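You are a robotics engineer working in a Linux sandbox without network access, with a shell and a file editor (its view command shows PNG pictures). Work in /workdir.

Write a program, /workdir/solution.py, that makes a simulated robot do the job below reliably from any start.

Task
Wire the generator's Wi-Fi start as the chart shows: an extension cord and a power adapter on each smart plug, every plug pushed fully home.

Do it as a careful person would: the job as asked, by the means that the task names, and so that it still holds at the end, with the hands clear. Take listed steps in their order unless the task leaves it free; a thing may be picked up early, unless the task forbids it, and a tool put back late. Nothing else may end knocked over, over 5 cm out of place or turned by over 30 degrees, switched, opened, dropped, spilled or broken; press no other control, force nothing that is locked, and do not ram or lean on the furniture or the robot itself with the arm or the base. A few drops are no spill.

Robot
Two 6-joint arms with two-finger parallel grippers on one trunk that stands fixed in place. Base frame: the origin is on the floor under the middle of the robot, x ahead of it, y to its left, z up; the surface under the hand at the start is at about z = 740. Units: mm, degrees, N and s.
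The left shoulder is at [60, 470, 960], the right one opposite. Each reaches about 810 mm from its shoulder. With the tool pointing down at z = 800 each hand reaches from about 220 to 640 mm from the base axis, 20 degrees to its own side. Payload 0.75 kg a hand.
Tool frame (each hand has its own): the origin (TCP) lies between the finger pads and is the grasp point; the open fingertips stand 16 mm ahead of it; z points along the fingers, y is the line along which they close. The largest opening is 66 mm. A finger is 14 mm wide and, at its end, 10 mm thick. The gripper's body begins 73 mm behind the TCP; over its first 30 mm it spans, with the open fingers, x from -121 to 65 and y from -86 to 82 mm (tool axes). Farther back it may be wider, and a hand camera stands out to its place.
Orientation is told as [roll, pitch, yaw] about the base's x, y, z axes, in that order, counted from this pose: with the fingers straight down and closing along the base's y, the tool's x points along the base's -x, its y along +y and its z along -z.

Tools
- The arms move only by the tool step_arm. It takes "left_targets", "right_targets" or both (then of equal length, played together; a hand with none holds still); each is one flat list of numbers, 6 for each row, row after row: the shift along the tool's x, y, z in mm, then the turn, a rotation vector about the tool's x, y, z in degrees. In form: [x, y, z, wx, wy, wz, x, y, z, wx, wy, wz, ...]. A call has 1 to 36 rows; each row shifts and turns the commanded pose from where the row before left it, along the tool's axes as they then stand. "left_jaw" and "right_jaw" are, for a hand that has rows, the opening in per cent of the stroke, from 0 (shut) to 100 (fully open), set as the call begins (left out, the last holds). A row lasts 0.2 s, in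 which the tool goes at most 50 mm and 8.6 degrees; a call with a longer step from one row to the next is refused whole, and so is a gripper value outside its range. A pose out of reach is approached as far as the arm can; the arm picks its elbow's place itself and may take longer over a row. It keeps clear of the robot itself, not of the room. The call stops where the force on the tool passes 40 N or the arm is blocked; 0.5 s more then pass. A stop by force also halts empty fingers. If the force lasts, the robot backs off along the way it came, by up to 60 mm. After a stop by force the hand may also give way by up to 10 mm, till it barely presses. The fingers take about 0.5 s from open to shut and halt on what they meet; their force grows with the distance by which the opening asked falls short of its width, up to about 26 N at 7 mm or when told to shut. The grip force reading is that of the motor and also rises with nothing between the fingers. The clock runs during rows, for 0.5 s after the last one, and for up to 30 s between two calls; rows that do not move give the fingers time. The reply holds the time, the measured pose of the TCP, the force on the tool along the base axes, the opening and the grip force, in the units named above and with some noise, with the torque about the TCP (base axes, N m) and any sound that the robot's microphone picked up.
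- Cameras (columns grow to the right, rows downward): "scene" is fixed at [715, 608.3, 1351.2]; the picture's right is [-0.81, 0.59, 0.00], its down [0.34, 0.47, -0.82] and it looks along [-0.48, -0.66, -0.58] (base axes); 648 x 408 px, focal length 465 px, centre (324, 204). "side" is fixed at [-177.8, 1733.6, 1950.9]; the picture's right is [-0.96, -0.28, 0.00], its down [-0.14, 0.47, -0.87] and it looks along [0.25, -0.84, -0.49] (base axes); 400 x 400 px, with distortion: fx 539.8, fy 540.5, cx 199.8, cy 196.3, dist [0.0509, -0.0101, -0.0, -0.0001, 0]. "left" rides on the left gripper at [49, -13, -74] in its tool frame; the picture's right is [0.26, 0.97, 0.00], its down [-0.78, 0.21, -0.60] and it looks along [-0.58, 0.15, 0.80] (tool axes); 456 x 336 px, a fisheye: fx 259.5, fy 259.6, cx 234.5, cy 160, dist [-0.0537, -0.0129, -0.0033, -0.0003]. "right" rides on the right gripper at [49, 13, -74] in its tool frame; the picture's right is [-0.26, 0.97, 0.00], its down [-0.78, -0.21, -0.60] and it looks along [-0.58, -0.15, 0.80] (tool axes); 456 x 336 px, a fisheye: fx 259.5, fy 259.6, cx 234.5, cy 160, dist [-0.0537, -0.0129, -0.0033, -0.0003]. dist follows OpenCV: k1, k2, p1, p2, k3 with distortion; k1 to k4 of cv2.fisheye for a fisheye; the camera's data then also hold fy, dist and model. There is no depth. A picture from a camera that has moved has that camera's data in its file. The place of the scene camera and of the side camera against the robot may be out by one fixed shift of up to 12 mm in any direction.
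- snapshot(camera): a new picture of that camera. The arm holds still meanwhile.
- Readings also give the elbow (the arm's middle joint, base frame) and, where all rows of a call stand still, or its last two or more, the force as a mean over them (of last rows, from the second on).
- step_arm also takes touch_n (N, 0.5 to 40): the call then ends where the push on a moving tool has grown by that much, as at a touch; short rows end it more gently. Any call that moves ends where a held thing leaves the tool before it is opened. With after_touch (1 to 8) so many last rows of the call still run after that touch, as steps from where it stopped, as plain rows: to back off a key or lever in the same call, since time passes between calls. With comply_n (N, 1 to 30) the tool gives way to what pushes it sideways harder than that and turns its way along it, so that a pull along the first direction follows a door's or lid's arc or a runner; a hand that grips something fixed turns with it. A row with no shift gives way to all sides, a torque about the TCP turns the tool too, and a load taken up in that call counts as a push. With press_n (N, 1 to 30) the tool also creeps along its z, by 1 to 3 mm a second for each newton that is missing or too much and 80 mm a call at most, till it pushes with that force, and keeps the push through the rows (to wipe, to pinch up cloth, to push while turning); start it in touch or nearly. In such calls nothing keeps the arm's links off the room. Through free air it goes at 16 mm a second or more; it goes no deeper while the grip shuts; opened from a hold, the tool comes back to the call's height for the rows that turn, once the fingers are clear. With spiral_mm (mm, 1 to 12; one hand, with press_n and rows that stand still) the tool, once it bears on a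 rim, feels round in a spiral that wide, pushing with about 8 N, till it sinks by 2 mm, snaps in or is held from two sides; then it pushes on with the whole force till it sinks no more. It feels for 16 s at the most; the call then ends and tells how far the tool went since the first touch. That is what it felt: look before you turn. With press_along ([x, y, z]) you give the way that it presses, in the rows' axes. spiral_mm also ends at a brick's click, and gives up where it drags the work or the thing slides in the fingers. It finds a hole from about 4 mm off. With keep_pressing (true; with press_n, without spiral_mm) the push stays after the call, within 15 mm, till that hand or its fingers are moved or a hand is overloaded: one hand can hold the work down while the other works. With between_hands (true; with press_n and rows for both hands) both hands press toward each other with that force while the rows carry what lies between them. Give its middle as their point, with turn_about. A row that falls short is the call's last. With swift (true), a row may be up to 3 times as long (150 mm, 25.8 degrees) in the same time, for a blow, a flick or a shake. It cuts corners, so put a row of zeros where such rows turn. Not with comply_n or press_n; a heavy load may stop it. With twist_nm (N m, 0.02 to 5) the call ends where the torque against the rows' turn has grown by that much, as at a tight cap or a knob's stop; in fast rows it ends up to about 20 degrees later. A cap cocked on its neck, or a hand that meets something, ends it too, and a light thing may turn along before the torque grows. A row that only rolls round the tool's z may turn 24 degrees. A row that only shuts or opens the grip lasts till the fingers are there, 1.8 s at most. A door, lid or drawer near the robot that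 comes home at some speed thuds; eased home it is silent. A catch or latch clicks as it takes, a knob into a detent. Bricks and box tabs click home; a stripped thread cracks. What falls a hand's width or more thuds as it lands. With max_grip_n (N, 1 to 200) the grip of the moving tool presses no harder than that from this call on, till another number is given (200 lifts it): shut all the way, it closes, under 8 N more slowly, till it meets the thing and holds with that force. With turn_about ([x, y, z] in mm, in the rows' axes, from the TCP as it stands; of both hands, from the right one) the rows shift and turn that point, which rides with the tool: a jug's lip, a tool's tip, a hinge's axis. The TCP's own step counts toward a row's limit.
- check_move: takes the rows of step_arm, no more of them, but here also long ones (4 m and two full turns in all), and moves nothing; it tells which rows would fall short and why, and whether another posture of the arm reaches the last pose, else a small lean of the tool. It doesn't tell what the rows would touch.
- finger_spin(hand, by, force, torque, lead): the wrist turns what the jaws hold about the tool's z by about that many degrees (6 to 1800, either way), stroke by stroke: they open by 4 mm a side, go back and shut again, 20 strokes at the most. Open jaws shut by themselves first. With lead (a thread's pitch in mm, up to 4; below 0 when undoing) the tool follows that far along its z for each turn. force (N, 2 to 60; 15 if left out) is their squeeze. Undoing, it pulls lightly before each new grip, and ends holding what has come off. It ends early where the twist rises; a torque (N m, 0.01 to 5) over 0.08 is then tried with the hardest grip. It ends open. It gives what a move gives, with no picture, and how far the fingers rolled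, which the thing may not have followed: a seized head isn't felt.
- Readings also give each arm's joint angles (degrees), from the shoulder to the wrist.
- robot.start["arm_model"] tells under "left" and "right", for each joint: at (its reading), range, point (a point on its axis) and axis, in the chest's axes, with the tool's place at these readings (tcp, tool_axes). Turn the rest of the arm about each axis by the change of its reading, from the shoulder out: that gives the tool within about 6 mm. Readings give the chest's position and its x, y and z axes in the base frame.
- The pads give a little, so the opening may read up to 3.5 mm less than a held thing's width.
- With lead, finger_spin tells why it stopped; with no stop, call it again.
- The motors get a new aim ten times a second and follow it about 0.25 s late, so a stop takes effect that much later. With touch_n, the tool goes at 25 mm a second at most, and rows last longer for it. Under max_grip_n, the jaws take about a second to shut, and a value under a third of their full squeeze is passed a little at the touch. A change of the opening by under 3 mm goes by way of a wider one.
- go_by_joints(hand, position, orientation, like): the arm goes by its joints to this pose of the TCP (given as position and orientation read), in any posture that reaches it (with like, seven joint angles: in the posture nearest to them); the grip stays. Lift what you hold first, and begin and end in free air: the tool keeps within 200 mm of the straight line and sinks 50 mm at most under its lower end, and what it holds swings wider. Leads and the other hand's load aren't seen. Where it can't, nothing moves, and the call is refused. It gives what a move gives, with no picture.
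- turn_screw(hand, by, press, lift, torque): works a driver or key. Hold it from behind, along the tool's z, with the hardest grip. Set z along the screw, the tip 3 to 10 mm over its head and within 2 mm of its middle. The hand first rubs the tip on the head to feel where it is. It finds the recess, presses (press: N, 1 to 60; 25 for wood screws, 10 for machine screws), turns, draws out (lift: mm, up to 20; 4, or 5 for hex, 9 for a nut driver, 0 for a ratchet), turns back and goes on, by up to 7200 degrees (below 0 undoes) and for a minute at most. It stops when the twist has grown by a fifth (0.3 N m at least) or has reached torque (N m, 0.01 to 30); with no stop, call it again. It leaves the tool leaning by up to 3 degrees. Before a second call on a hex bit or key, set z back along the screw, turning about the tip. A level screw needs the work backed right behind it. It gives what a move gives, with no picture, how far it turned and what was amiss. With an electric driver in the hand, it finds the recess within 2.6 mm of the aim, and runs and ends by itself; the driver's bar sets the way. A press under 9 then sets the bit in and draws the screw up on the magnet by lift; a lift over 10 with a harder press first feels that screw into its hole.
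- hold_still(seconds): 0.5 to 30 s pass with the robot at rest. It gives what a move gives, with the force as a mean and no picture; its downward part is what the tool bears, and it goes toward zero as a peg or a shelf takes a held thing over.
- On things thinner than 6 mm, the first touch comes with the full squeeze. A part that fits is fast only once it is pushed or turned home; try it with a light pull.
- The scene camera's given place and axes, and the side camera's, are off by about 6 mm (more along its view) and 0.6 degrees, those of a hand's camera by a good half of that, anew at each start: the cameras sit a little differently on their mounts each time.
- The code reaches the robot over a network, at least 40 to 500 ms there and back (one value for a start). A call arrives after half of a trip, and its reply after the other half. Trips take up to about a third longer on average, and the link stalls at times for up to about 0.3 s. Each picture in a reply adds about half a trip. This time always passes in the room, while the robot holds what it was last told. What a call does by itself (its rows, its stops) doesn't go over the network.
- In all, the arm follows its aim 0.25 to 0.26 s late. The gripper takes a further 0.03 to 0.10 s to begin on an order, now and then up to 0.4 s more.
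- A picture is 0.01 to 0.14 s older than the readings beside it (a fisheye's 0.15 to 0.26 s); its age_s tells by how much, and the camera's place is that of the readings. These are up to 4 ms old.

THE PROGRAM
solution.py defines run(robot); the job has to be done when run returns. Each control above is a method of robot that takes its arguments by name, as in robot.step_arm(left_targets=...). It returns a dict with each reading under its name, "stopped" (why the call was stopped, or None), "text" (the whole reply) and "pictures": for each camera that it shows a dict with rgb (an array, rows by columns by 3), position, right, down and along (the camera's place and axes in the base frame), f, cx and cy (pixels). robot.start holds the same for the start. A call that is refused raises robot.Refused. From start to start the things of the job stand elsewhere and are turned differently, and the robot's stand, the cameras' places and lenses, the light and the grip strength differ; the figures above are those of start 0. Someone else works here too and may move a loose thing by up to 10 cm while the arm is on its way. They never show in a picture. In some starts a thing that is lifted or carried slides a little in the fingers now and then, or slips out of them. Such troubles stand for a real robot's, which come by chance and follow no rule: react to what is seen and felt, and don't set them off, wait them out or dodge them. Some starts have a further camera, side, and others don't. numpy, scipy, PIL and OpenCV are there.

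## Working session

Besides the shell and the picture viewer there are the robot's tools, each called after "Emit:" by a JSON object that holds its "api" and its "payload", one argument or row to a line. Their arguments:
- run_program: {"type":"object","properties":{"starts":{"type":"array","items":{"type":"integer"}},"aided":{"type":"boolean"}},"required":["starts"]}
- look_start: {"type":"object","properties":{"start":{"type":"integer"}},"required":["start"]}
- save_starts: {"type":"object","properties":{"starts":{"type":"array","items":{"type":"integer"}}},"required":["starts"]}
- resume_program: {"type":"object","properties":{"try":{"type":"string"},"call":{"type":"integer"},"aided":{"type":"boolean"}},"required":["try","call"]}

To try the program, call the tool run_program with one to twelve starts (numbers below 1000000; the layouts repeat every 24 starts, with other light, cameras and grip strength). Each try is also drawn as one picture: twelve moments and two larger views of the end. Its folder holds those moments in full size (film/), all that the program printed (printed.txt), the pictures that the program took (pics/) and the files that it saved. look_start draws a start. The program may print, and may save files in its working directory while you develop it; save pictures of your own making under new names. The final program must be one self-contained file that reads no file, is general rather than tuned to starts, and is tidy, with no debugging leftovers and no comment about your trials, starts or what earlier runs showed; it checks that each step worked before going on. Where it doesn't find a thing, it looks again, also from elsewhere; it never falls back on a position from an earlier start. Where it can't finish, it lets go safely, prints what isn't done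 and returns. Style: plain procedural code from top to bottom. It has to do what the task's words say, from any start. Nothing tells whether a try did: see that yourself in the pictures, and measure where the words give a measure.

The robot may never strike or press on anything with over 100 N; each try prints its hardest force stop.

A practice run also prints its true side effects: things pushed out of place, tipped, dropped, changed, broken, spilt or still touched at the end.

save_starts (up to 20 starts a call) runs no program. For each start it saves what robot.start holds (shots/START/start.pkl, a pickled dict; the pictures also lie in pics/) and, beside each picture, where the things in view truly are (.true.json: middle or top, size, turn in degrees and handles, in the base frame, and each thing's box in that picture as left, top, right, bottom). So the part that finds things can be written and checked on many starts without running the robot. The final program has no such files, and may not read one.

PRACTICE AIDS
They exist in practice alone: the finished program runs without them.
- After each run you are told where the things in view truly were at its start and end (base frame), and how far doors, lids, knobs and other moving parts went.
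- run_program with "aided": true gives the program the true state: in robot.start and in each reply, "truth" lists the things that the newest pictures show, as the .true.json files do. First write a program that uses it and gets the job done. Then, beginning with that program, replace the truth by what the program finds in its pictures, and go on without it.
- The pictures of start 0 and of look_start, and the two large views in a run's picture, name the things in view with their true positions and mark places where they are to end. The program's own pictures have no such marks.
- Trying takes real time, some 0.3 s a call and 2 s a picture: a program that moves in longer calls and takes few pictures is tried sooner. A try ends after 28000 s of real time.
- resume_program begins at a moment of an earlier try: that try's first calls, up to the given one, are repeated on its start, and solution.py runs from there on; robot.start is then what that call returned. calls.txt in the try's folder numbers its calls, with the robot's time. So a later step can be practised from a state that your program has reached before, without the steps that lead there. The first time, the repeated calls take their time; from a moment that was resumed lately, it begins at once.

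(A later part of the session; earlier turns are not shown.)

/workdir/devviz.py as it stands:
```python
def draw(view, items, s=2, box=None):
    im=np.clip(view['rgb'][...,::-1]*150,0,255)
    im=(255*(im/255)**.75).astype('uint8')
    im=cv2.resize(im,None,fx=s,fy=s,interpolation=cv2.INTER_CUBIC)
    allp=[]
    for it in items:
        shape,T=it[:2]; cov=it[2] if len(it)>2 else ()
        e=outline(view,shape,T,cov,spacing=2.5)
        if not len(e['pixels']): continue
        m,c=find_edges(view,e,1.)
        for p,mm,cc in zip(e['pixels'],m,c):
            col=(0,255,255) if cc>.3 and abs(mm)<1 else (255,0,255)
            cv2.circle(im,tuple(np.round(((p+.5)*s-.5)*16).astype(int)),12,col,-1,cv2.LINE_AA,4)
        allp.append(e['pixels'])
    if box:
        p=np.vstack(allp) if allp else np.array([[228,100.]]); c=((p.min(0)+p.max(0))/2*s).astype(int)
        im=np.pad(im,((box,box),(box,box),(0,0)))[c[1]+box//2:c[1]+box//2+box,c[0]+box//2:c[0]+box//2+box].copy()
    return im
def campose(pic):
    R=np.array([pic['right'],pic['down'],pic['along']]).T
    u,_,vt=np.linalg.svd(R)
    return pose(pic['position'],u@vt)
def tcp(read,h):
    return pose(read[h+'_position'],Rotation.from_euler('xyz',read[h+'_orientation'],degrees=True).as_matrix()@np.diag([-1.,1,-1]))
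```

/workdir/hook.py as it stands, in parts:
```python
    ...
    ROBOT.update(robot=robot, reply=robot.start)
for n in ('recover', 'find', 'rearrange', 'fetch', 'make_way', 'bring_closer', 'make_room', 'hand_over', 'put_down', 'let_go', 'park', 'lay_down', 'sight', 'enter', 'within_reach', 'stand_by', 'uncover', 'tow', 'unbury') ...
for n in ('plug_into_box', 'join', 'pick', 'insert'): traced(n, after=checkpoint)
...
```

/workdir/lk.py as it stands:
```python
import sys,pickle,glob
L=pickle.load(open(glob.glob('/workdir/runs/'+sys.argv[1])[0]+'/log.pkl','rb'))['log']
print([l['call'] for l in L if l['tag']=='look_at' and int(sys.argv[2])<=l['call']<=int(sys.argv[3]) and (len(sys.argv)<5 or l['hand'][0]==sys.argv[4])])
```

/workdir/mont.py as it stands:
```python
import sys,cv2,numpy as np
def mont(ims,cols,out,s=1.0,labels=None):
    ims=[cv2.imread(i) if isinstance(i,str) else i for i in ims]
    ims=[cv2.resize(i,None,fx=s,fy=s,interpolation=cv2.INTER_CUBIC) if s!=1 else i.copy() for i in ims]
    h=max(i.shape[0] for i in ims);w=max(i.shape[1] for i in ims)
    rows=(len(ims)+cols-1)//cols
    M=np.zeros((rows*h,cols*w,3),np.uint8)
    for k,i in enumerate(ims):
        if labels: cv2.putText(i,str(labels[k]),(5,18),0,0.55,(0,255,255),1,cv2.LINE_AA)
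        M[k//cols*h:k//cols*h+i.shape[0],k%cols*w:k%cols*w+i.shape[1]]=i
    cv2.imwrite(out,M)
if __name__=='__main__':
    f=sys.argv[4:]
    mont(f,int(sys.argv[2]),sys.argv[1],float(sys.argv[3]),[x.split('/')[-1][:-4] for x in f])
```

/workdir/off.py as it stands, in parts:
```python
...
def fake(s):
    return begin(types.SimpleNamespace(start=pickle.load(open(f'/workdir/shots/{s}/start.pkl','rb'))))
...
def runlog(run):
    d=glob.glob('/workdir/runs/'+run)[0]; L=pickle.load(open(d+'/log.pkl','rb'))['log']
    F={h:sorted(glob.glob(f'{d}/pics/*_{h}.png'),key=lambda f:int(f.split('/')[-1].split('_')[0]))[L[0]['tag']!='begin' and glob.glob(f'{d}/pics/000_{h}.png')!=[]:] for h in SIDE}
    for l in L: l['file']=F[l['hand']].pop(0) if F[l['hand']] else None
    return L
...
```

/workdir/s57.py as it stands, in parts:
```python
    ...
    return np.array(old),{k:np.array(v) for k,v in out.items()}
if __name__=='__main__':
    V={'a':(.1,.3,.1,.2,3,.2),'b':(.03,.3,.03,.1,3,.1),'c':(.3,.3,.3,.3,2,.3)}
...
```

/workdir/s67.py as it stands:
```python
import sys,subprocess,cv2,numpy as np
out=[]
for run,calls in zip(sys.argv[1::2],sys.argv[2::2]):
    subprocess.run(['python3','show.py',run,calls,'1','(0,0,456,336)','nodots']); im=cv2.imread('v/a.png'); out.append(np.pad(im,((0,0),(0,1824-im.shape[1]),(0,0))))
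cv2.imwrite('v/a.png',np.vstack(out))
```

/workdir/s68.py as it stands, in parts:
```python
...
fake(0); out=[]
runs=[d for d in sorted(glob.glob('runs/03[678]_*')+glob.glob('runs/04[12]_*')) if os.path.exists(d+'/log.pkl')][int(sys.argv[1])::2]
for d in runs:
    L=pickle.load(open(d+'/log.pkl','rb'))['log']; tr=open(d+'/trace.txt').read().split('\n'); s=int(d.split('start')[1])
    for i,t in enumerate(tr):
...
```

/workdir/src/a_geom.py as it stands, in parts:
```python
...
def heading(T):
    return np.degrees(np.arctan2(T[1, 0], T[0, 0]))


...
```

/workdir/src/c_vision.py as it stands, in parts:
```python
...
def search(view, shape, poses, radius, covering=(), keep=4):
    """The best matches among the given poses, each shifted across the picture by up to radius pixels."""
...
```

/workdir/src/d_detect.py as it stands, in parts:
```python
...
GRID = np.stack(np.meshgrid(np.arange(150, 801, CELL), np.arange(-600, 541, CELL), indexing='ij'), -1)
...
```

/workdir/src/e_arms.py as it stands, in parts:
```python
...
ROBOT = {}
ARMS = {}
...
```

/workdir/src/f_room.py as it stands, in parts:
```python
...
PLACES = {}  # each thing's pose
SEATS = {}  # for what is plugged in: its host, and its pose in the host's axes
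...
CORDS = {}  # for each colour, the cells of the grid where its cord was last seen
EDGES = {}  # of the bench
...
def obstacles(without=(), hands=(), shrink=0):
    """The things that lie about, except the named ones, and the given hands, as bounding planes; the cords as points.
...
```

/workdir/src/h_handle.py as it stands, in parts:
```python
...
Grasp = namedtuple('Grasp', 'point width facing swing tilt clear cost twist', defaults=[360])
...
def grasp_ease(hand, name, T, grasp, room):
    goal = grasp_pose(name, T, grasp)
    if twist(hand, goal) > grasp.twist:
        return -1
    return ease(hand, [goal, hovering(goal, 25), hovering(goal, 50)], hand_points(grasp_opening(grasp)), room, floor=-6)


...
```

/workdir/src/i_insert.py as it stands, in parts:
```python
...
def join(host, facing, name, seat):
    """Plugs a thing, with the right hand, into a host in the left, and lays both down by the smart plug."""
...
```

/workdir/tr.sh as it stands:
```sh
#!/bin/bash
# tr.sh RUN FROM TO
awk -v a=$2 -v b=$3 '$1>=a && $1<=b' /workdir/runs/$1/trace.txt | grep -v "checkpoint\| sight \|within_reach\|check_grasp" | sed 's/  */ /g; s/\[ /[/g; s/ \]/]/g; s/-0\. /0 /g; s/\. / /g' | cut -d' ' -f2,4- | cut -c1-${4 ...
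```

View /workdir/v/a.png

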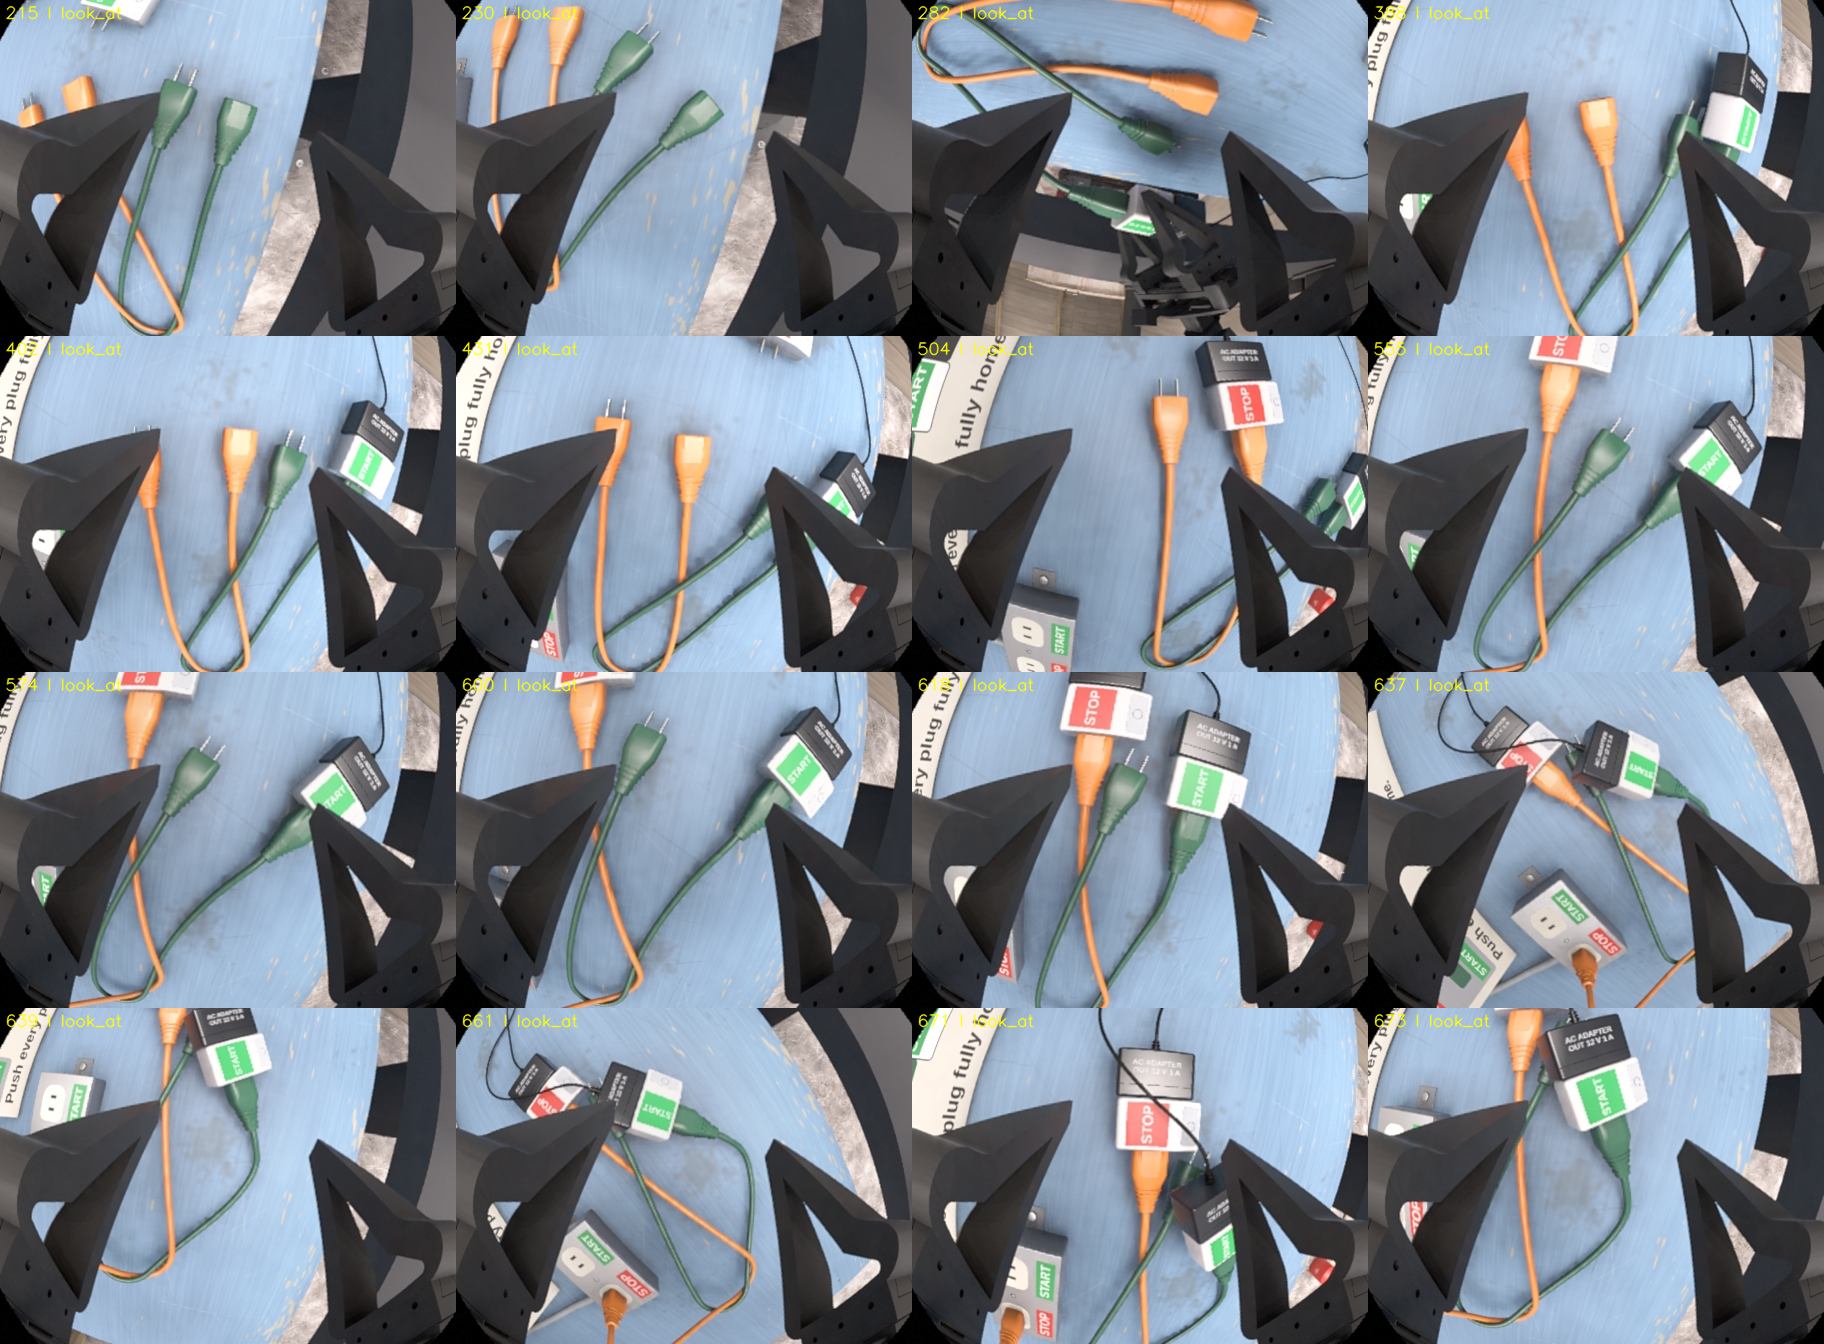

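```bash
cd /workdir && cat > s70.py <<'E'
exec(open('off.py').read())
import re,os
fake(0); out=[]
def load(L,call):
    l=[x for x in L if x['call']<=call][-1]; nx=([x for x in L if x['call']>call]+[l])[0]
    ROBOT['reply']=l['reply']; ARMS.update(pickle.loads(pickle.dumps(l['arms']))); PLACES.clear(); PLACES.update(nx['places']); SEATS.clear(); SEATS.update(nx['seats'])
    for a in ARMS.values(): a['holds']=None
    CORDS.clear(); CORDS.update({c:np.unpackbits(m)[:GRID[...,0].size].reshape(GRID.shape[:2])>0 for c,m in nx.get('cords',{}).items()})
    EDGES.update(near=PLACES['outlet'][0,3]-345,left=PLACES['outlet'][1,3]+338)
if __name__=='__main__':
  for d in sorted(glob.glob('runs/03[678]_*')+glob.glob('runs/04[123]_*')):
    if not os.path.exists(d+'/log.pkl'): continue
    L=pickle.load(open(d+'/log.pkl','rb'))['log']; tr=open(d+'/trace.txt').read().split('\n'); s=int(d.split('start')[1])
    for i,t in enumerate(tr):
        m=re.match(r'\s*(\d+)\s+\d+\s+rearrange left ((green|orange) (plug|socket))',t)
        if not m: continue
        call,name=int(m[1]),m[2]; load(L,call); T=PLACES[name]
        what=next((re.search(r'take (\w)\w+ (.*?) G\(\((-?[\d.]+)',u) for u in tr[i:] if ' take ' in u),None)
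        nxt=next((u for u in tr[i+1:] if re.search(r'rearrange left %s|take left %s .* True|TROUBLE'%(name,name),u)),'')
        res='again' if 'rearrange' in nxt else 'ok' if 'take' in nxt else 'TROUBLE'
        room=obstacles([name]); empty=(room[0][-3:],KDTree(np.zeros((1,3))))
        G=lambda sw,tilt:Grasp((-14,0),26.6,0,sw,tilt,2.,0,50)
        def first(room,least): return next((sw for sw in sorted(range(-40,41,4),key=abs) if any(grasp_ease('left',name,T,G(sw,t),room)>least for t in (35,32,39,43,29.5))),None)
        out.append((d,call,name,res))
        print('%2d %s %3d %-13s at %4d,%4d/%4d z%d up%.1f | swing needed %5s tight %5s empty %5s | %s -> %s'%(s%24,d[5:].replace('_start',' ').ljust(7),call,name,*T[:2,3],heading(T),T[2,3],abs(T[2,2]),first(room,.15),first(obstacles([name],shrink=8),0),first(empty,.15),what and ' '.join(what.groups()),res),flush=True)
E
python3 s70.py | sort -s -n -k1,1 | cut -c1-150
```

```text
 0 042 144 228 green socket  at  261,  45/ -95 z750 up1.0 | swing needed  None tight    -8 empty   -12 | l green socket -14 -> ok
 0 042 144 785 orange socket at  417, -28/-102 z750 up1.0 | swing needed  None tight  None empty     0 | r green smart plug -18.5 -> again
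 0 042 144 805 orange socket at  461, -99/ -90 z750 up1.0 | swing needed  None tight  None empty     4 | r green smart plug -18.5 -> TROUBLE
 0 043 168 215 green socket  at  261,  45/ -95 z749 up1.0 | swing needed  None tight    -8 empty   -12 | l green socket -14 -> ok
 0 043 168 388 orange socket at  394,  56/ -66 z751 up1.0 | swing needed   -16 tight     0 empty     0 | l orange socket -14 -> again
 0 043 168 404 orange socket at  464,  76/ -73 z750 up1.0 | swing needed  None tight  None empty     0 | r orange plug 13 -> TROUBLE
 0 043 168 416 orange socket at  390,  46/ -82 z750 up1.0 | swing needed  None tight     0 empty     0 | l orange socket -6 -> TROUBLE
 0 043 168 574 green plug    at  396,  26/-111 z750 up1.0 | swing needed     8 tight     0 empty     0 | l green smart plug -18.5 -> again
 0 043 168 600 green plug    at  413, -25/-104 z749 up1.0 | swing needed  None tight  None empty     0 | l green smart plug -18.5 -> again
 0 043 168 618 green plug    at  429,  39/-102 z749 up1.0 | swing needed  None tight  None empty     0 | l green smart plug -18.5 -> ok
 0 043 168 695 green plug    at  360, 109/ -65 z750 up1.0 | swing needed     0 tight     0 empty     0 | l green plug -40 -> TROUBLE
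 0 043 192 165 green socket  at  262,  45/ -95 z750 up1.0 | swing needed  None tight    -8 empty    -8 | l green socket -14 -> ok
 0 043 192 326 orange socket at  428,  29/ -37 z751 up1.0 | swing needed  None tight   -20 empty   -20 | l orange socket -14 -> again
 0 043 192 339 orange socket at  424, -18/ -67 z751 up1.0 | swing needed   -28 tight     0 empty     0 | r green plug -14 -> again
 0 043 192 358 orange socket at  423,  -6/ -42 z750 up1.0 | swing needed  None tight   -16 empty   -16 | r green plug -14 -> again
 0 043 192 376 orange socket at  469, -67/ -65 z750 up1.0 | swing needed  None tight  None empty     0 | l orange socket -40 -> ok
 0 043 192 445 orange plug   at  516, -15/ -42 z750 up1.0 | swing needed  None tight  None empty    -8 | l red smart plug -18.5 -> again
 0 043 192 463 orange plug   at  491,   1/ -60 z750 up1.0 | swing needed  None tight   -20 empty     0 | l red smart plug -18.5 -> again
 0 043 192 481 orange plug   at  490,   0/ -65 z750 up1.0 | swing needed  None tight   -16 empty     0 | l orange plug -40 -> ok
 2 038 98  318 orange socket at  441,  77/-129 z750 up1.0 | swing needed     8 tight     8 empty     0 | l orange socket -14 -> again
 2 038 98  332 orange socket at  445,  70/ -91 z750 up1.0 | swing needed  None tight     0 empty     0 | l orange plug -40 -> ok
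 2 041 122 290 orange socket at  441,  77/-129 z750 up1.0 | swing needed     8 tight     4 empty     0 | l orange socket -14 -> again
 2 041 122 305 orange socket at  448,  71/ -90 z750 up1.0 | swing needed  None tight     0 empty     0 | l orange plug -40 -> ok
 7 038 103 309 orange socket at  517, -41/-112 z750 up1.0 | swing needed  None tight  None empty    32 | r orange socket -14 -> ok
 7 038 103 433 green plug    at  323, -49/ -50 z750 up1.0 | swing needed   -20 tight   -20 empty   -20 | l green plug -14 -> ok
 7 041 127 313 orange socket at  517, -42/-111 z750 up1.0 | swing needed  None tight  None empty    32 | r orange socket -14 -> ok
 7 041 127 449 green plug    at  296, -46/ -59 z750 up1.0 | swing needed  None tight  None empty   -20 | r green smart plug -18.5 -> again
 7 041 127 468 green plug    at  299,-110/ -60 z750 up1.0 | swing needed  None tight  None empty   -16 | r green smart plug -18.5 -> again
 7 041 127 488 green plug    at  348,-146/ -48 z750 up1.0 | swing needed   -24 tight   -20 empty   -24 | r green plug -14 -> ok
 7 042 151 293 orange socket at  516, -43/-111 z750 up1.0 | swing needed  None tight  None empty    32 | r orange socket -14 -> ok
 7 042 151 413 green plug    at  358,-103/ -60 z750 up1.0 | swing needed    -8 tight    -8 empty    -8 | r green smart plug -18.5 -> ok
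10 038 106 672 orange plug   at  569, 117/ -57 z750 up1.0 | swing needed  None tight  None empty     0 | l orange plug -14 -> ok
10 041 130 344 orange socket at  469, 169/ -37 z750 up1.0 | swing needed   -12 tight    -8 empty   -12 | l orange socket -14 -> ok
10 041 130 418 orange plug   at  580, 127/ -60 z750 up1.0 | swing needed  None tight  None empty    -4 | l orange plug -6 -> ok
10 041 130 486 green plug    at  392, 108/-116 z754 up1.0 | swing needed  None tight  None empty     0 | l green smart plug -18.5 -> ok
10 041 130 666 green plug    at  370, 109/-119 z750 up0.8 | swing needed    -8 tight     0 empty     0 | l green plug -40 -> ok
10 042 154 319 orange socket at  483, 157/ -29 z750 up1.0 | swing needed  None tight   -12 empty   -20 | l orange socket -14 -> ok
10 043 178 321 orange socket at  469, 166/ -39 z750 up1.0 | swing needed    -8 tight    -8 empty    -8 | l orange socket -14 -> ok
10 043 178 396 orange plug   at  545, 145/  39 z750 up1.0 | swing needed  None tight  None empty  None | l orange plug -14 -> again
10 043 178 414 orange plug   at  538, 109/  29 z750 up1.0 | swing needed  None tight  None empty  None | r red smart plug -18.5 -> TROUBLE
10 043 178 443 orange plug   at  538, 109/  28 z750 up1.0 | swing needed  None tight  None empty  None | l orange plug -14 -> TROUBLE
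10 043 178 496 orange plug   at  538, 109/  28 z751 up1.0 | swing needed  None tight  None empty  None | l orange plug -14 -> again
10 043 178 513 orange plug   at  486,  96/  31 z750 up1.0 | swing needed  None tight  None empty  None | None -> TROUBLE
10 043 178 566 orange plug   at  485,  96/  31 z750 up1.0 | swing needed  None tight  None empty  None | None -> TROUBLE
10 043 178 619 orange plug   at  485,  96/  31 z751 up1.0 | swing needed  None tight  None empty  None | None -> TROUBLE
10 043 178 672 orange plug   at  485,  96/  31 z750 up1.0 | swing needed  None tight  None empty  None | None -> TROUBLE
10 043 178 725 orange plug   at  485,  96/  32 z750 up1.0 | swing needed  None tight  None empty  None | None -> TROUBLE
10 043 178 778 orange plug   at  485,  96/  31 z751 up1.0 | swing needed  None tight  None empty  None | None -> TROUBLE
10 043 202 319 orange socket at  468, 168/ -39 z751 up1.0 | swing needed    -8 tight    -4 empty    -8 | l orange socket -14 -> ok
10 043 202 395 orange plug   at  550, 181/  -2 z750 up1.0 | swing needed  None tight  None empty   -36 | l orange plug -40 -> again
10 043 202 410 orange plug   at  533, 117/ -17 z750 up1.0 | swing needed   -24 tight   -24 empty   -24 | l red smart plug -18.5 -> again
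10 043 202 429 orange plug   at  531, 122/ -13 z751 up1.0 | swing needed   -32 tight   -32 empty   -32 | l orange plug -14 -> TROUBLE
10 043 202 482 orange plug   at  531, 121/ -12 z750 up1.0 | swing needed   -32 tight   -32 empty   -32 | l orange plug -14 -> again
10 043 202 501 orange plug   at  471,  36/ -36 z750 up1.0 | swing needed   -40 tight   -32 empty   -16 | l orange plug -14 -> again
10 043 202 514 orange plug   at  531,  79/ -31 z750 up1.0 | swing needed   -16 tight   -12 empty   -16 | l orange plug -14 -> again
10 043 202 527 orange plug   at  551,  59/ -36 z750 up1.0 | swing needed    -8 tight    -8 empty    -8 | l orange plug -14 -> ok
10 043 202 601 green plug    at  401,  22/-118 z750 up1.0 | swing needed  None tight  None empty     0 | r green plug 13 -> ok
11 041 131 367 orange plug   at  545,  85/ -80 z750 up1.0 | swing needed  None tight  None empty     0 | l orange plug -14 -> again
11 041 131 384 orange plug   at  425, 138/ -93 z750 up1.0 | swing needed  None tight  None empty     0 | l red smart plug -18.5 -> again
11 041 131 400 orange plug   at  460, 118/ -98 z749 up1.0 | swing needed  None tight  None empty     0 | l red smart plug -18.5 -> again
11 041 131 424 orange plug   at  452,  28/ -70 z750 up1.0 | swing needed  None tight  None empty     0 | l red smart plug -18.5 -> again
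11 041 131 444 orange plug   at  495,  70/ -67 z750 up1.0 | swing needed  None tight  None empty     0 | l red smart plug -18.5 -> TROUBLE
11 041 131 784 orange plug   at  416,  11/ -56 z750 up1.0 | swing needed  None tight  None empty     0 | l red smart plug -18.5 -> again
11 041 131 802 orange plug   at  453,  32/ -71 z750 up1.0 | swing needed  None tight  None empty     0 | l red smart plug -18.5 -> again
11 041 131 818 orange plug   at  496,  85/ -84 z749 up1.0 | swing needed  None tight  None empty     0 | l red smart plug -18.5 -> TROUBLE
11 042 155 525 orange plug   at  623,  77/ -30 z750 up1.0 | swing needed  None tight  None empty    -8 | l orange plug -14 -> ok
11 042 155 583 green plug    at  354,-132/ -92 z750 up1.0 | swing needed  None tight  None empty     0 | l green plug -40 -> ok
15 038 111 304 orange socket at  530, 134/ -77 z751 up1.0 | swing needed  None tight  None empty     0 | l orange socket -6 -> ok
15 038 111 382 orange plug   at  578, 147/ -17 z750 up1.0 | swing needed  None tight  None empty  None | l orange plug -40 -> again
15 038 111 399 orange plug   at  510, 124/ -41 z750 up1.0 | swing needed   -36 tight   -28 empty     0 | l orange plug -6 -> TROUBLE
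16 038 112 160 green socket  at  320, 113/ -88 z750 up1.0 | swing needed  None tight     0 empty     0 | l green socket -14 -> ok
16 038 112 398 orange plug   at  381,-138/-110 z750 up1.0 | swing needed  None tight  None empty    16 | r orange plug 13 -> TROUBLE
16 038 112 413 orange plug   at  388,-122/-102 z750 up1.0 | swing needed  None tight  None empty     0 | r red smart plug -18.5 -> again
16 038 112 434 orange plug   at  388,-138/-111 z750 up1.0 | swing needed    20 tight    16 empty    20 | r orange plug -14 -> ok
16 038 112 532 green plug    at  435, 143/-130 z750 up1.0 | swing needed    16 tight    12 empty     0 | l green plug 13 -> ok
16 042 160 147 green socket  at  321, 114/ -88 z750 up1.0 | swing needed  None tight     0 empty     0 | l green socket -14 -> ok
16 042 160 294 orange socket at  306,   7/-108 z750 up1.0 | swing needed  None tight     0 empty     0 | l orange socket -14 -> ok
16 042 160 390 orange plug   at  478,-172/ -42 z750 up1.0 | swing needed  None tight  None empty  None | r orange plug -14 -> again
16 042 160 406 orange plug   at  491,-151/ -46 z750 up1.0 | swing needed  None tight  None empty  None | r orange plug -14 -> again
16 042 160 425 orange plug   at  463,-156/ -41 z750 up1.0 | swing needed  None tight  None empty  None | r green smart plug -18.5 -> again
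16 042 160 442 orange plug   at  463,-156/ -42 z750 up1.0 | swing needed  None tight  None empty  None | r orange plug -14 -> again
16 042 160 461 orange plug   at  496, -80/ -23 z750 up1.0 | swing needed  None tight   -36 empty   -36 | l green smart plug -18.5 -> again
16 042 160 479 orange plug   at  496, -82/ -24 z750 up1.0 | swing needed   -32 tight   -32 empty   -32 | r orange plug -14 -> TROUBLE
16 042 160 501 orange plug   at  431, -61/ -20 z750 up1.0 | swing needed  None tight  None empty   -40 | l green plug -14 -> again
16 042 160 517 orange plug   at  431, -61/ -20 z750 up1.0 | swing needed  None tight  None empty   -40 | r orange plug -14 -> TROUBLE
16 042 160 538 orange plug   at  416,   3/  -5 z750 up1.0 | swing needed  None tight  None empty  None | l green smart plug -18.5 -> again
16 042 160 556 orange plug   at  415,   4/  -5 z750 up1.0 | swing needed  None tight  None empty  None | l orange plug -14 -> again
16 042 160 574 orange plug   at  423,  61/  -1 z750 up1.0 | swing needed  None tight  None empty  None | l green plug -14 -> again
16 042 160 590 orange plug   at  423,  61/   0 z750 up1.0 | swing needed  None tight  None empty  None | l green plug -14 -> TROUBLE
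16 042 160 594 orange plug   at  423,  61/  -1 z750 up1.0 | swing needed  None tight  None empty  None | l green plug -14 -> TROUBLE
16 042 160 598 orange plug   at  423,  61/  -1 z751 up1.0 | swing needed  None tight  None empty  None | l green plug -14 -> TROUBLE
16 042 160 602 orange plug   at  423,  61/  -1 z750 up1.0 | swing needed  None tight  None empty  None | l green plug -14 -> TROUBLE
16 042 160 606 orange plug   at  423,  62/  -1 z750 up1.0 | swing needed  None tight  None empty  None | l green plug -14 -> TROUBLE
16 042 160 610 orange plug   at  423,  62/  -1 z750 up1.0 | swing needed  None tight  None empty  None | l green plug -14 -> TROUBLE
16 042 160 614 orange plug   at  423,  61/  -1 z750 up1.0 | swing needed  None tight  None empty  None | l green plug -14 -> TROUBLE
16 042 160 670 orange plug   at  423,  61/  -1 z750 up1.0 | swing needed  None tight  None empty  None | l green smart plug -18.5 -> again
16 042 160 696 orange plug   at  423,  61/  -1 z750 up1.0 | swing needed  None tight  None empty  None | None -> TROUBLE
16 042 160 704 orange plug   at  423,  61/  -1 z750 up1.0 | swing needed  None tight  None empty  None | None -> TROUBLE
16 042 160 712 orange plug   at  423,  61/  -1 z750 up1.0 | swing needed  None tight  None empty  None | None -> TROUBLE
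16 043 184 188 green socket  at  321, 114/ -88 z750 up1.0 | swing needed  None tight     0 empty     0 | l green socket -14 -> ok
16 043 184 237 green socket  at  302,  91/ -85 z750 up1.0 | swing needed     0 tight     0 empty     0 | l orange socket -14 -> ok
16 043 184 457 orange plug   at  368,-163/-100 z750 up1.0 | swing needed  None tight  None empty    12 | r green smart plug -18.5 -> again
16 043 184 478 orange plug   at  371,-162/ -96 z749 up1.0 | swing needed  None tight  None empty     8 | r orange plug -40 -> ok
16 043 184 564 green plug    at  477,  87/-105 z750 up1.0 | swing needed  None tight     0 empty     0 | l green smart plug -18.5 -> again
16 043 184 582 green plug    at  446, 104/ -90 z750 up1.0 | swing needed  None tight  None empty     0 | l green plug -40 -> ok
16 043 208 152 green socket  at  321, 114/ -88 z750 up1.0 | swing needed  None tight     0 empty     0 | l green socket -14 -> ok
16 043 208 547 orange plug   at  380, -78/ -66 z750 up1.0 | swing needed  None tight  None empty     0 | l orange plug -40 -> ok
16 043 208 613 green plug    at  482,  29/-107 z750 up1.0 | swing needed  None tight  None empty     0 | r START barrel -12 -> TROUBLE
16 043 208 621 green plug    at  482,  29/-107 z750 up1.0 | swing needed  None tight  None empty     0 | r START barrel -12 -> TROUBLE
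16 043 208 629 green plug    at  482,  29/-107 z750 up1.0 | swing needed  None tight  None empty     0 | r START barrel -12 -> TROUBLE
16 043 208 740 green plug    at  482,  30/-107 z750 up1.0 | swing needed  None tight  None empty     0 | None -> TROUBLE
16 043 208 748 green plug    at  482,  29/-107 z750 up1.0 | swing needed  None tight  None empty     0 | None -> TROUBLE
16 043 208 760 green plug    at  484,  28/-106 z750 up1.0 | swing needed  None tight  None empty     0 | None -> TROUBLE
16 043 208 774 green plug    at  484,  27/-105 z750 up1.0 | swing needed  None tight  None empty     0 | None -> TROUBLE
16 043 208 784 green plug    at  482,  30/-107 z750 up1.0 | swing needed  None tight  None empty     0 | None -> TROUBLE
16 043 208 792 green plug    at  482,  29/-107 z750 up1.0 | swing needed  None tight  None empty     0 | None -> TROUBLE
16 043 208 802 green plug    at  482,  30/-107 z750 up1.0 | swing needed  None tight  None empty     0 | None -> TROUBLE
16 043 208 810 green plug    at  482,  29/-107 z750 up1.0 | swing needed  None tight  None empty     0 | None -> TROUBLE
16 043 208 820 green plug    at  483,  29/-107 z750 up1.0 | swing needed  None tight  None empty     0 | None -> TROUBLE
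20 038 116 154 green socket  at  310, 185/-117 z750 up1.0 | swing needed   -16 tight     0 empty     0 | l green socket -40 -> ok
20 038 116 376 orange plug   at  519,  94/-116 z751 up1.0 | swing needed  None tight  None empty     0 | l orange plug -14 -> ok
20 038 116 444 orange plug   at  462, 255/-129 z749 up0.9 | swing needed     8 tight     0 empty     0 | l orange plug -40 -> TROUBLE
20 038 116 452 orange plug   at  462, 254/-128 z749 up0.9 | swing needed     8 tight     0 empty     0 | l red smart plug -18.5 -> ok
20 038 116 643 green plug    at  450, 247/ -91 z751 up1.0 | swing needed  None tight  None empty     0 | l red smart plug -18.5 -> TROUBLE
20 038 116 671 green plug    at  415, 170/-158 z759 up1.0 | swing needed   -12 tight    -8 empty     0 | l green plug -40 -> TROUBLE
20 038 116 687 green plug    at  422, 234/-159 z752 up1.0 | swing needed  None tight  None empty     0 | l red smart plug -18.5 -> again
20 038 116 709 green plug    at  437, 190/-155 z750 up1.0 | swing needed  None tight  None empty     0 | l red smart plug -18.5 -> again
20 038 116 728 green plug    at  423, 165/-163 z750 up1.0 | swing needed  None tight  None empty     0 | l green plug -14 -> TROUBLE
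20 038 116 755 green plug    at  327, 224/-153 z760 up1.0 | swing needed  None tight  None empty     0 | l green plug -40 -> ok
20 038 116 870 green plug    at  572, 196/ -97 z749 up0.0 | swing needed  None tight  None empty  None | l green plug -145 -> TROUBLE
20 041 140 357 orange plug   at  521,  97/-114 z750 up1.0 | swing needed  None tight  None empty     0 | l red smart plug -18.5 -> again
20 041 140 375 orange plug   at  522,  84/-103 z750 up1.0 | swing needed    16 tight    16 empty     0 | l orange plug -14 -> ok
21 038 117 262 orange socket at  492,  77/-122 z750 up1.0 | swing needed    28 tight    24 empty     0 | l orange socket -14 -> ok
21 038 117 338 orange plug   at  536,  17/-108 z750 up1.0 | swing needed    28 tight    28 empty    16 | r red smart plug -18.5 -> again
21 038 117 357 orange plug   at  541,   0/ -94 z750 up1.0 | swing needed    16 tight    16 empty     8 | l orange plug -14 -> ok
21 038 117 532 orange plug   at  493, 225/-170 z750 up1.0 | swing needed  None tight  None empty    12 | l orange plug -14 -> TROUBLE
21 038 117 895 green plug    at  353,  65/ -89 z750 up1.0 | swing needed  None tight  None empty     0 | l green plug -40 -> ok
21 038 117 986 orange plug   at  522, 153/  90 z750 up1.0 | swing needed  None tight  None empty  None | l orange plug -40 -> TROUBLE
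21 038 117 994 orange plug   at  521, 153/  91 z749 up1.0 | swing needed  None tight  None empty  None | l orange plug -40 -> again
21 038 117 1010 orange plug   at  367, 270/  11 z765 up1.0 | swing needed  None tight  None empty  None | l orange plug -14 -> TROUBLE
21 038 117 1022 orange plug   at  365, 272/  11 z757 up1.0 | swing needed  None tight  None empty  None | l green plug -14 -> again
21 038 117 1048 orange plug   at  365, 255/   5 z773 up1.0 | swing needed  None tight  None empty  None | l orange plug -14 -> again
21 038 117 1065 orange plug   at  341, 191/ -19 z755 up1.0 | swing needed   -32 tight   -32 empty   -32 | l green smart plug -18.5 -> ok
21 038 117 1112 green plug    at  440,  14/ 170 z750 up1.0 | swing needed  None tight  None empty  None | l green plug -40 -> ok
21 041 141 272 orange socket at  492,  76/-121 z751 up1.0 | swing needed    36 tight    24 empty     0 | l orange socket -14 -> again
21 041 141 287 orange socket at  442,  77/-123 z751 up1.0 | swing needed     8 tight     8 empty     0 | l orange socket -14 -> ok
21 041 141 392 orange plug   at  525,  47/ -93 z751 up1.0 | swing needed  None tight     8 empty     0 | l red smart plug -18.5 -> again
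21 041 141 410 orange plug   at  516,  60/ -95 z750 up1.0 | swing needed     8 tight     8 empty     0 | l orange plug -14 -> ok
21 041 141 441 orange plug   at  508,  45/ -95 z753 up1.0 | swing needed  None tight     4 empty     0 | l orange plug -40 -> ok
21 041 141 481 orange plug   at  473,  89/ -90 z750 up1.0 | swing needed  None tight   -16 empty     0 | l red smart plug -18.5 -> ok
21 041 141 550 green plug    at  384,  78/ -84 z750 up1.0 | swing needed  None tight     0 empty     0 | l green plug -40 -> ok
21 042 165 282 orange socket at  492,  76/-121 z751 up1.0 | swing needed    36 tight    24 empty     0 | l orange socket -14 -> ok
23 038 119 342 green socket  at  283,  99/ -78 z750 up1.0 | swing needed    -8 tight    -8 empty    -8 | l green socket -14 -> again
23 038 119 355 green socket  at  401, 160/ -76 z749 up1.0 | swing needed  None tight     0 empty     0 | l green plug -6 -> again
23 038 119 371 green socket  at  374, 168/ -65 z750 up1.0 | swing needed  None tight     0 empty     0 | l green socket -6 -> again
23 038 119 386 green socket  at  396, 209/ -61 z750 up1.0 | swing needed   -24 tight     0 empty     0 | l green socket -14 -> ok
23 038 119 642 orange socket at  435,  97/-117 z749 up1.0 | swing needed    16 tight     0 empty     0 | l orange socket -14 -> ok
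23 038 119 1063 orange plug   at  432, 146/ -79 z749 up1.0 | swing needed    24 tight     0 empty     0 | l orange plug -14 -> ok
23 038 119 1160 green plug    at  333,  45/-120 z750 up1.0 | swing needed    36 tight    28 empty     0 | l green plug 13 -> again
23 038 119 1173 green plug    at  293,  42/-104 z750 up1.0 | swing needed    20 tight    12 empty     0 | l green smart plug -18.5 -> ok
23 041 143 237 green socket  at  280, 101/ -78 z750 up1.0 | swing needed   -12 tight    -8 empty   -12 | l green socket -14 -> ok
23 041 143 393 orange socket at  432,  98/-116 z750 up1.0 | swing needed    16 tight    16 empty     0 | l orange socket -14 -> ok
23 041 143 472 orange plug   at  529,  30/ -75 z750 up1.0 | swing needed    12 tight     8 empty     0 | l orange plug -14 -> ok
23 042 167 179 green socket  at  283,  99/ -79 z750 up1.0 | swing needed    -8 tight    -8 empty    -8 | l green socket -14 -> ok
23 042 167 320 orange socket at  434,  97/-117 z750 up1.0 | swing needed    16 tight    16 empty     0 | l orange socket -14 -> ok
```

```bash
cd /workdir && for r in 178 202; do echo == $r; grep -E "join |put_down|TROUBLE|plug_into_box|take (left|right)|unbury|meet \[|heard: (pop|thud)" runs/043_start$r/trace.txt | cut -c1-100 | sed 's/  */ /g' | sed -n '/join green socket/,$p' | head -42; done; python3 lk.py 043_start178 190 520
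```

```text
== 178
 149 310 join green socket 0 green smart plug [0. 0. 0.]/180
 154 320 take right green smart plug G((-18.5, 5.1) f0 s0 t35) True
 169 345 take left green socket G((-14, 0) f0 s0 t35) True
 179 362 meet [338. 204. 795.]/-30 [376. 129. 791.]/153
 216 434 put_down right [403. 105. 756.]/97
 221 449 join red smart plug 180 STOP adapter [-37. 0. 0.]/0
 227 470 take right red smart plug G((-18.5, 22) f90 s12 t-43) False
 234 485 put_down right [523. 9. 756.]/111
 244 513 take right STOP adapter G((-18, 0) f0 s0 t0) False
 253 531 put_down right [ 492. -150. 755.]/79
 259 543 take right STOP adapter G((-18, 0) f0 s0 t35) True
 272 567 take left red smart plug G((-18.5, 5.1) f180 s0 t35) True
 282 588 meet [501. -13. 814.]/-78 [523. -94. 815.]/102
 314 646 put_down left [449. -13. 756.]/72
 319 657 join orange socket 0 red smart plug [0. 0. 0.]/180
 321 660 take left orange socket G((-14, 0) f180 s0 t0) False
 330 681 put_down left [480. 122. 750.]/-84
 339 705 take right red smart plug G((-18.5, 5.1) f0 s0 t35) True
 352 727 take left orange socket G((-14, 0) f0 s-4 t35) True
 360 741 meet [438. 63. 818.]/-82 [450. -17. 814.]/102
 388 795 put_down right [449. -54. 756.]/88
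 393 808 plug_into_box orange plug outlet STOP
 394 808 TEXT ['heard: thud']
 396 815 take left orange plug G((-14, 0) f0 s0 t12) False
 406 870 put_down left [529. 96. 750.]/-5
 437 972 take right red smart plug G((-18.5, 5.1) f0 s0 t0) False
 439 975 TROUBLE the red smart plug is not where it was
 441 980 plug_into_box orange plug outlet STOP
 493 1117 TROUBLE the green plug is nowhere to be seen
 494 1119 plug_into_box orange plug outlet STOP
 496 1122 take left orange plug G((-14, 0) f0 s0 t24) False
 506 1176 put_down left [480. 86. 750.]/14
 563 1328 TROUBLE the green plug is nowhere to be seen
 564 1329 plug_into_box orange plug outlet STOP
 616 1466 TROUBLE the green plug is nowhere to be seen
 617 1467 plug_into_box orange plug outlet STOP
 669 1604 TROUBLE the green plug is nowhere to be seen
 670 1606 plug_into_box orange plug outlet STOP
 722 1744 TROUBLE the green plug is nowhere to be seen
 723 1745 plug_into_box orange plug outlet STOP
 775 1883 TROUBLE the green plug is nowhere to be seen
 776 1885 plug_into_box orange plug outlet STOP
== 202
 160 303 join green socket 0 green smart plug [0. 0. 0.]/180
 167 317 take right green smart plug G((-18.5, 5.1) f0 s0 t35) True
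 178 332 take left green socket G((-14, 0) f0 s0 t35) True
 188 348 meet [340. 204. 796.]/-30 [375. 131. 791.]/154
 219 405 put_down right [400. 104. 756.]/96
 224 419 join red smart plug 180 STOP adapter [-37. 0. 0.]/0
 230 439 take right red smart plug G((-18.5, 22) f90 s0 t-43) False
 239 455 put_down right [522. 10. 756.]/111
 249 483 take right STOP adapter G((-18, 0) f0 s0 t0) False
 259 500 put_down right [ 493. -149. 755.]/79
 265 510 take right STOP adapter G((-18, 0) f0 s0 t35) True
 278 531 take left red smart plug G((-18.5, 5.1) f180 s0 t35) True
 287 548 meet [506. -10. 814.]/-78 [528. -87. 813.]/102
 313 594 put_down left [473. -11. 756.]/87
 317 602 join orange socket 0 red smart plug [0. 0. 0.]/180
 319 604 take left orange socket G((-14, 0) f180 s0 t0) False
 326 621 put_down left [480. 124. 750.]/-84
 335 642 take right red smart plug G((-18.5, 5.1) f0 s0 t35) True
 348 663 take left orange socket G((-14, 0) f0 s0 t35) True
 356 676 meet [435. 92. 818.]/-79 [447. 11. 815.]/105
 387 728 put_down right [444. -47. 756.]/86
 392 740 plug_into_box orange plug outlet STOP
 395 747 take left orange plug G((-40, 0) f0 s0 t0) False
 403 783 put_down left [530. 119. 750.]/-17
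 412 810 take left red smart plug G((-18.5, 5.1) f0 s0 t-35) False
 421 828 put_down left [328. -91. 756.]/82
 479 979 TROUBLE the green plug is nowhere to be seen
 480 980 plug_into_box orange plug outlet STOP
 482 983 take left orange plug G((-14, 0) f0 s0 t12) False
 494 1040 put_down left [470. 39. 750.]/-28
 501 1058 take left orange plug G((-14, 0) f180 s0 t-12) False
 508 1075 put_down left [503. 71. 750.]/-82
 514 1089 take left orange plug G((-14, 0) f180 s0 t-12) False
 521 1114 put_down left [547. 55. 750.]/-61
 527 1128 take left orange plug G((-14, 0) f180 s0 t-24) False
 534 1161 put_down left [523. 14. 750.]/-82
 540 1176 take left orange plug G((-14, 0) f0 s-4 t35) True
 581 1251 plug_into_box green plug outlet START
 585 1261 take left red smart plug G((-18.5, 5.1) f0 s0 t-50) False
 594 1282 put_down left [499. -44. 756.]/95
 604 1310 take right green plug G((13, 0) f0 s0 t-35) False
 613 1329 put_down right [362. 43. 750.]/-119
[215, 224, 227, 241, 244, 259, 272, 321, 336, 339, 352, 387, 396, 414, 417, 419, 421, 423, 425, 427, 429, 431, 433, 435, 437, 443, 445, 447, 449, 451, 453, 455, 457, 459, 461, 463, 465, 467, 469, 472, 475, 478, 480, 483, 486, 489, 492, 496, 513, 515, 517, 519]
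```

View /workdir/runs/043_start178/film.png

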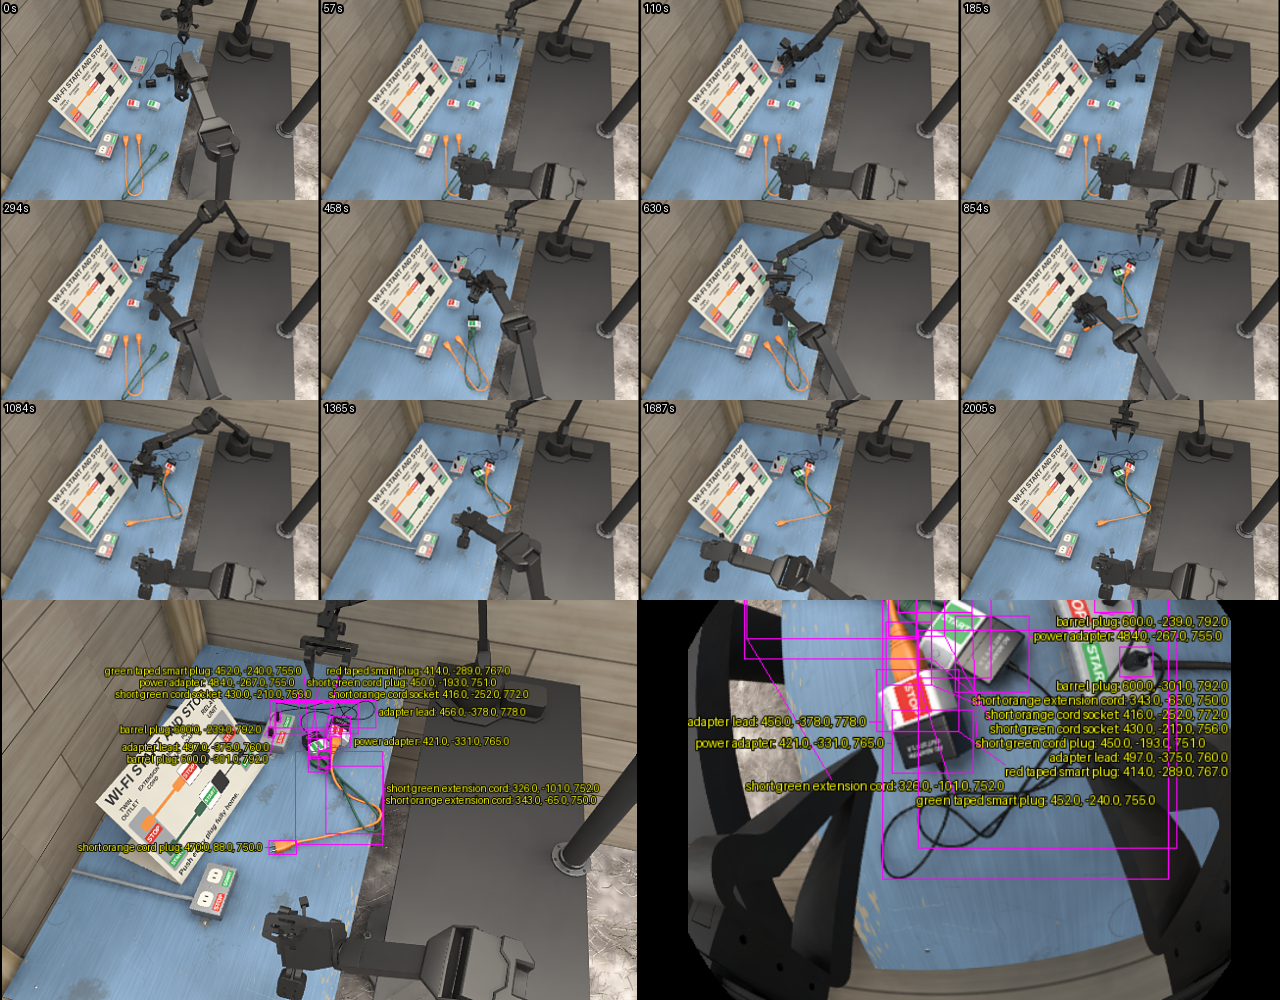

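```bash
cd /workdir && grep -H "heard: thud" runs/03[678]*/trace.txt runs/04*/trace.txt | sed 's/  */ /g' | cut -c6-70; ./tr.sh 043_start178 386 396 140 | grep -v ' fit '; python3 - <<'E'
import pickle
L=pickle.load(open(f'/workdir/runs/043_start178/log.pkl','rb'))['log']
print([(l['call'],l['hand'][0],l['tag'][:6]) for l in L if 336<=l['call']<=400])
E
python3 s67.py 043_start178 '[215,227,321,336]' 043_start178 '[339,341,349,352]' 043_start178 '[364,365,387,396]'
```

```text
038_start116/trace.txt: 635 1311 TEXT ['heard: thud']
043_start178/trace.txt: 394 808 TEXT ['heard: thud']
387 park left
388 lay_down right
388 put_down right [449 -54 756.]/88
391 let_go right
393 plug_into_box orange plug outlet STOP
393 park right
394 TEXT ['heard: thud']
394 uncover left orange plug
394 pick left orange plug
394 find left orange plug
394 glance left orange plug [574.1 95.7 750.2] 0 200
396 rearrange left orange plug 0
396 tow orange plug 0
396 fetch red smart plug  0
396 fetch orange plug  0 left
396 make_way orange plug 0
396 tow orange plug 8
396 fetch red smart plug  8
396 fetch orange plug  8 left
396 make_way orange plug 8
396 hand_over left orange plug
396 fetch orange plug  0 left True
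396 bring_closer left orange plug 0
396 fetch orange plug  8 left
396 park right
396 take left orange plug G((-14, 0) f0 s0 t12) False
[(336, 'l', 'look_a'), (339, 'r', 'look_a'), (341, 'r', 'sight'), (343, 'r', 'sight'), (345, 'r', 'sight'), (349, 'r', 'check_'), (352, 'l', 'look_a'), (354, 'l', 'sight'), (356, 'l', 'sight'), (360, 'l', 'check_'), (364, 'r', 'check_'), (365, 'l', 'check_'), (367, 'r', 'measur'), (368, 'l', 'measur'), (370, 'r', 'measur'), (371, 'l', 'measur'), (373, 'r', 'measur'), (374, 'l', 'measur'), (376, 'r', 'measur'), (377, 'l', 'measur'), (387, 'l', 'look_a'), (396, 'l', 'look_a'), (399, 'l', 'sight')]
```

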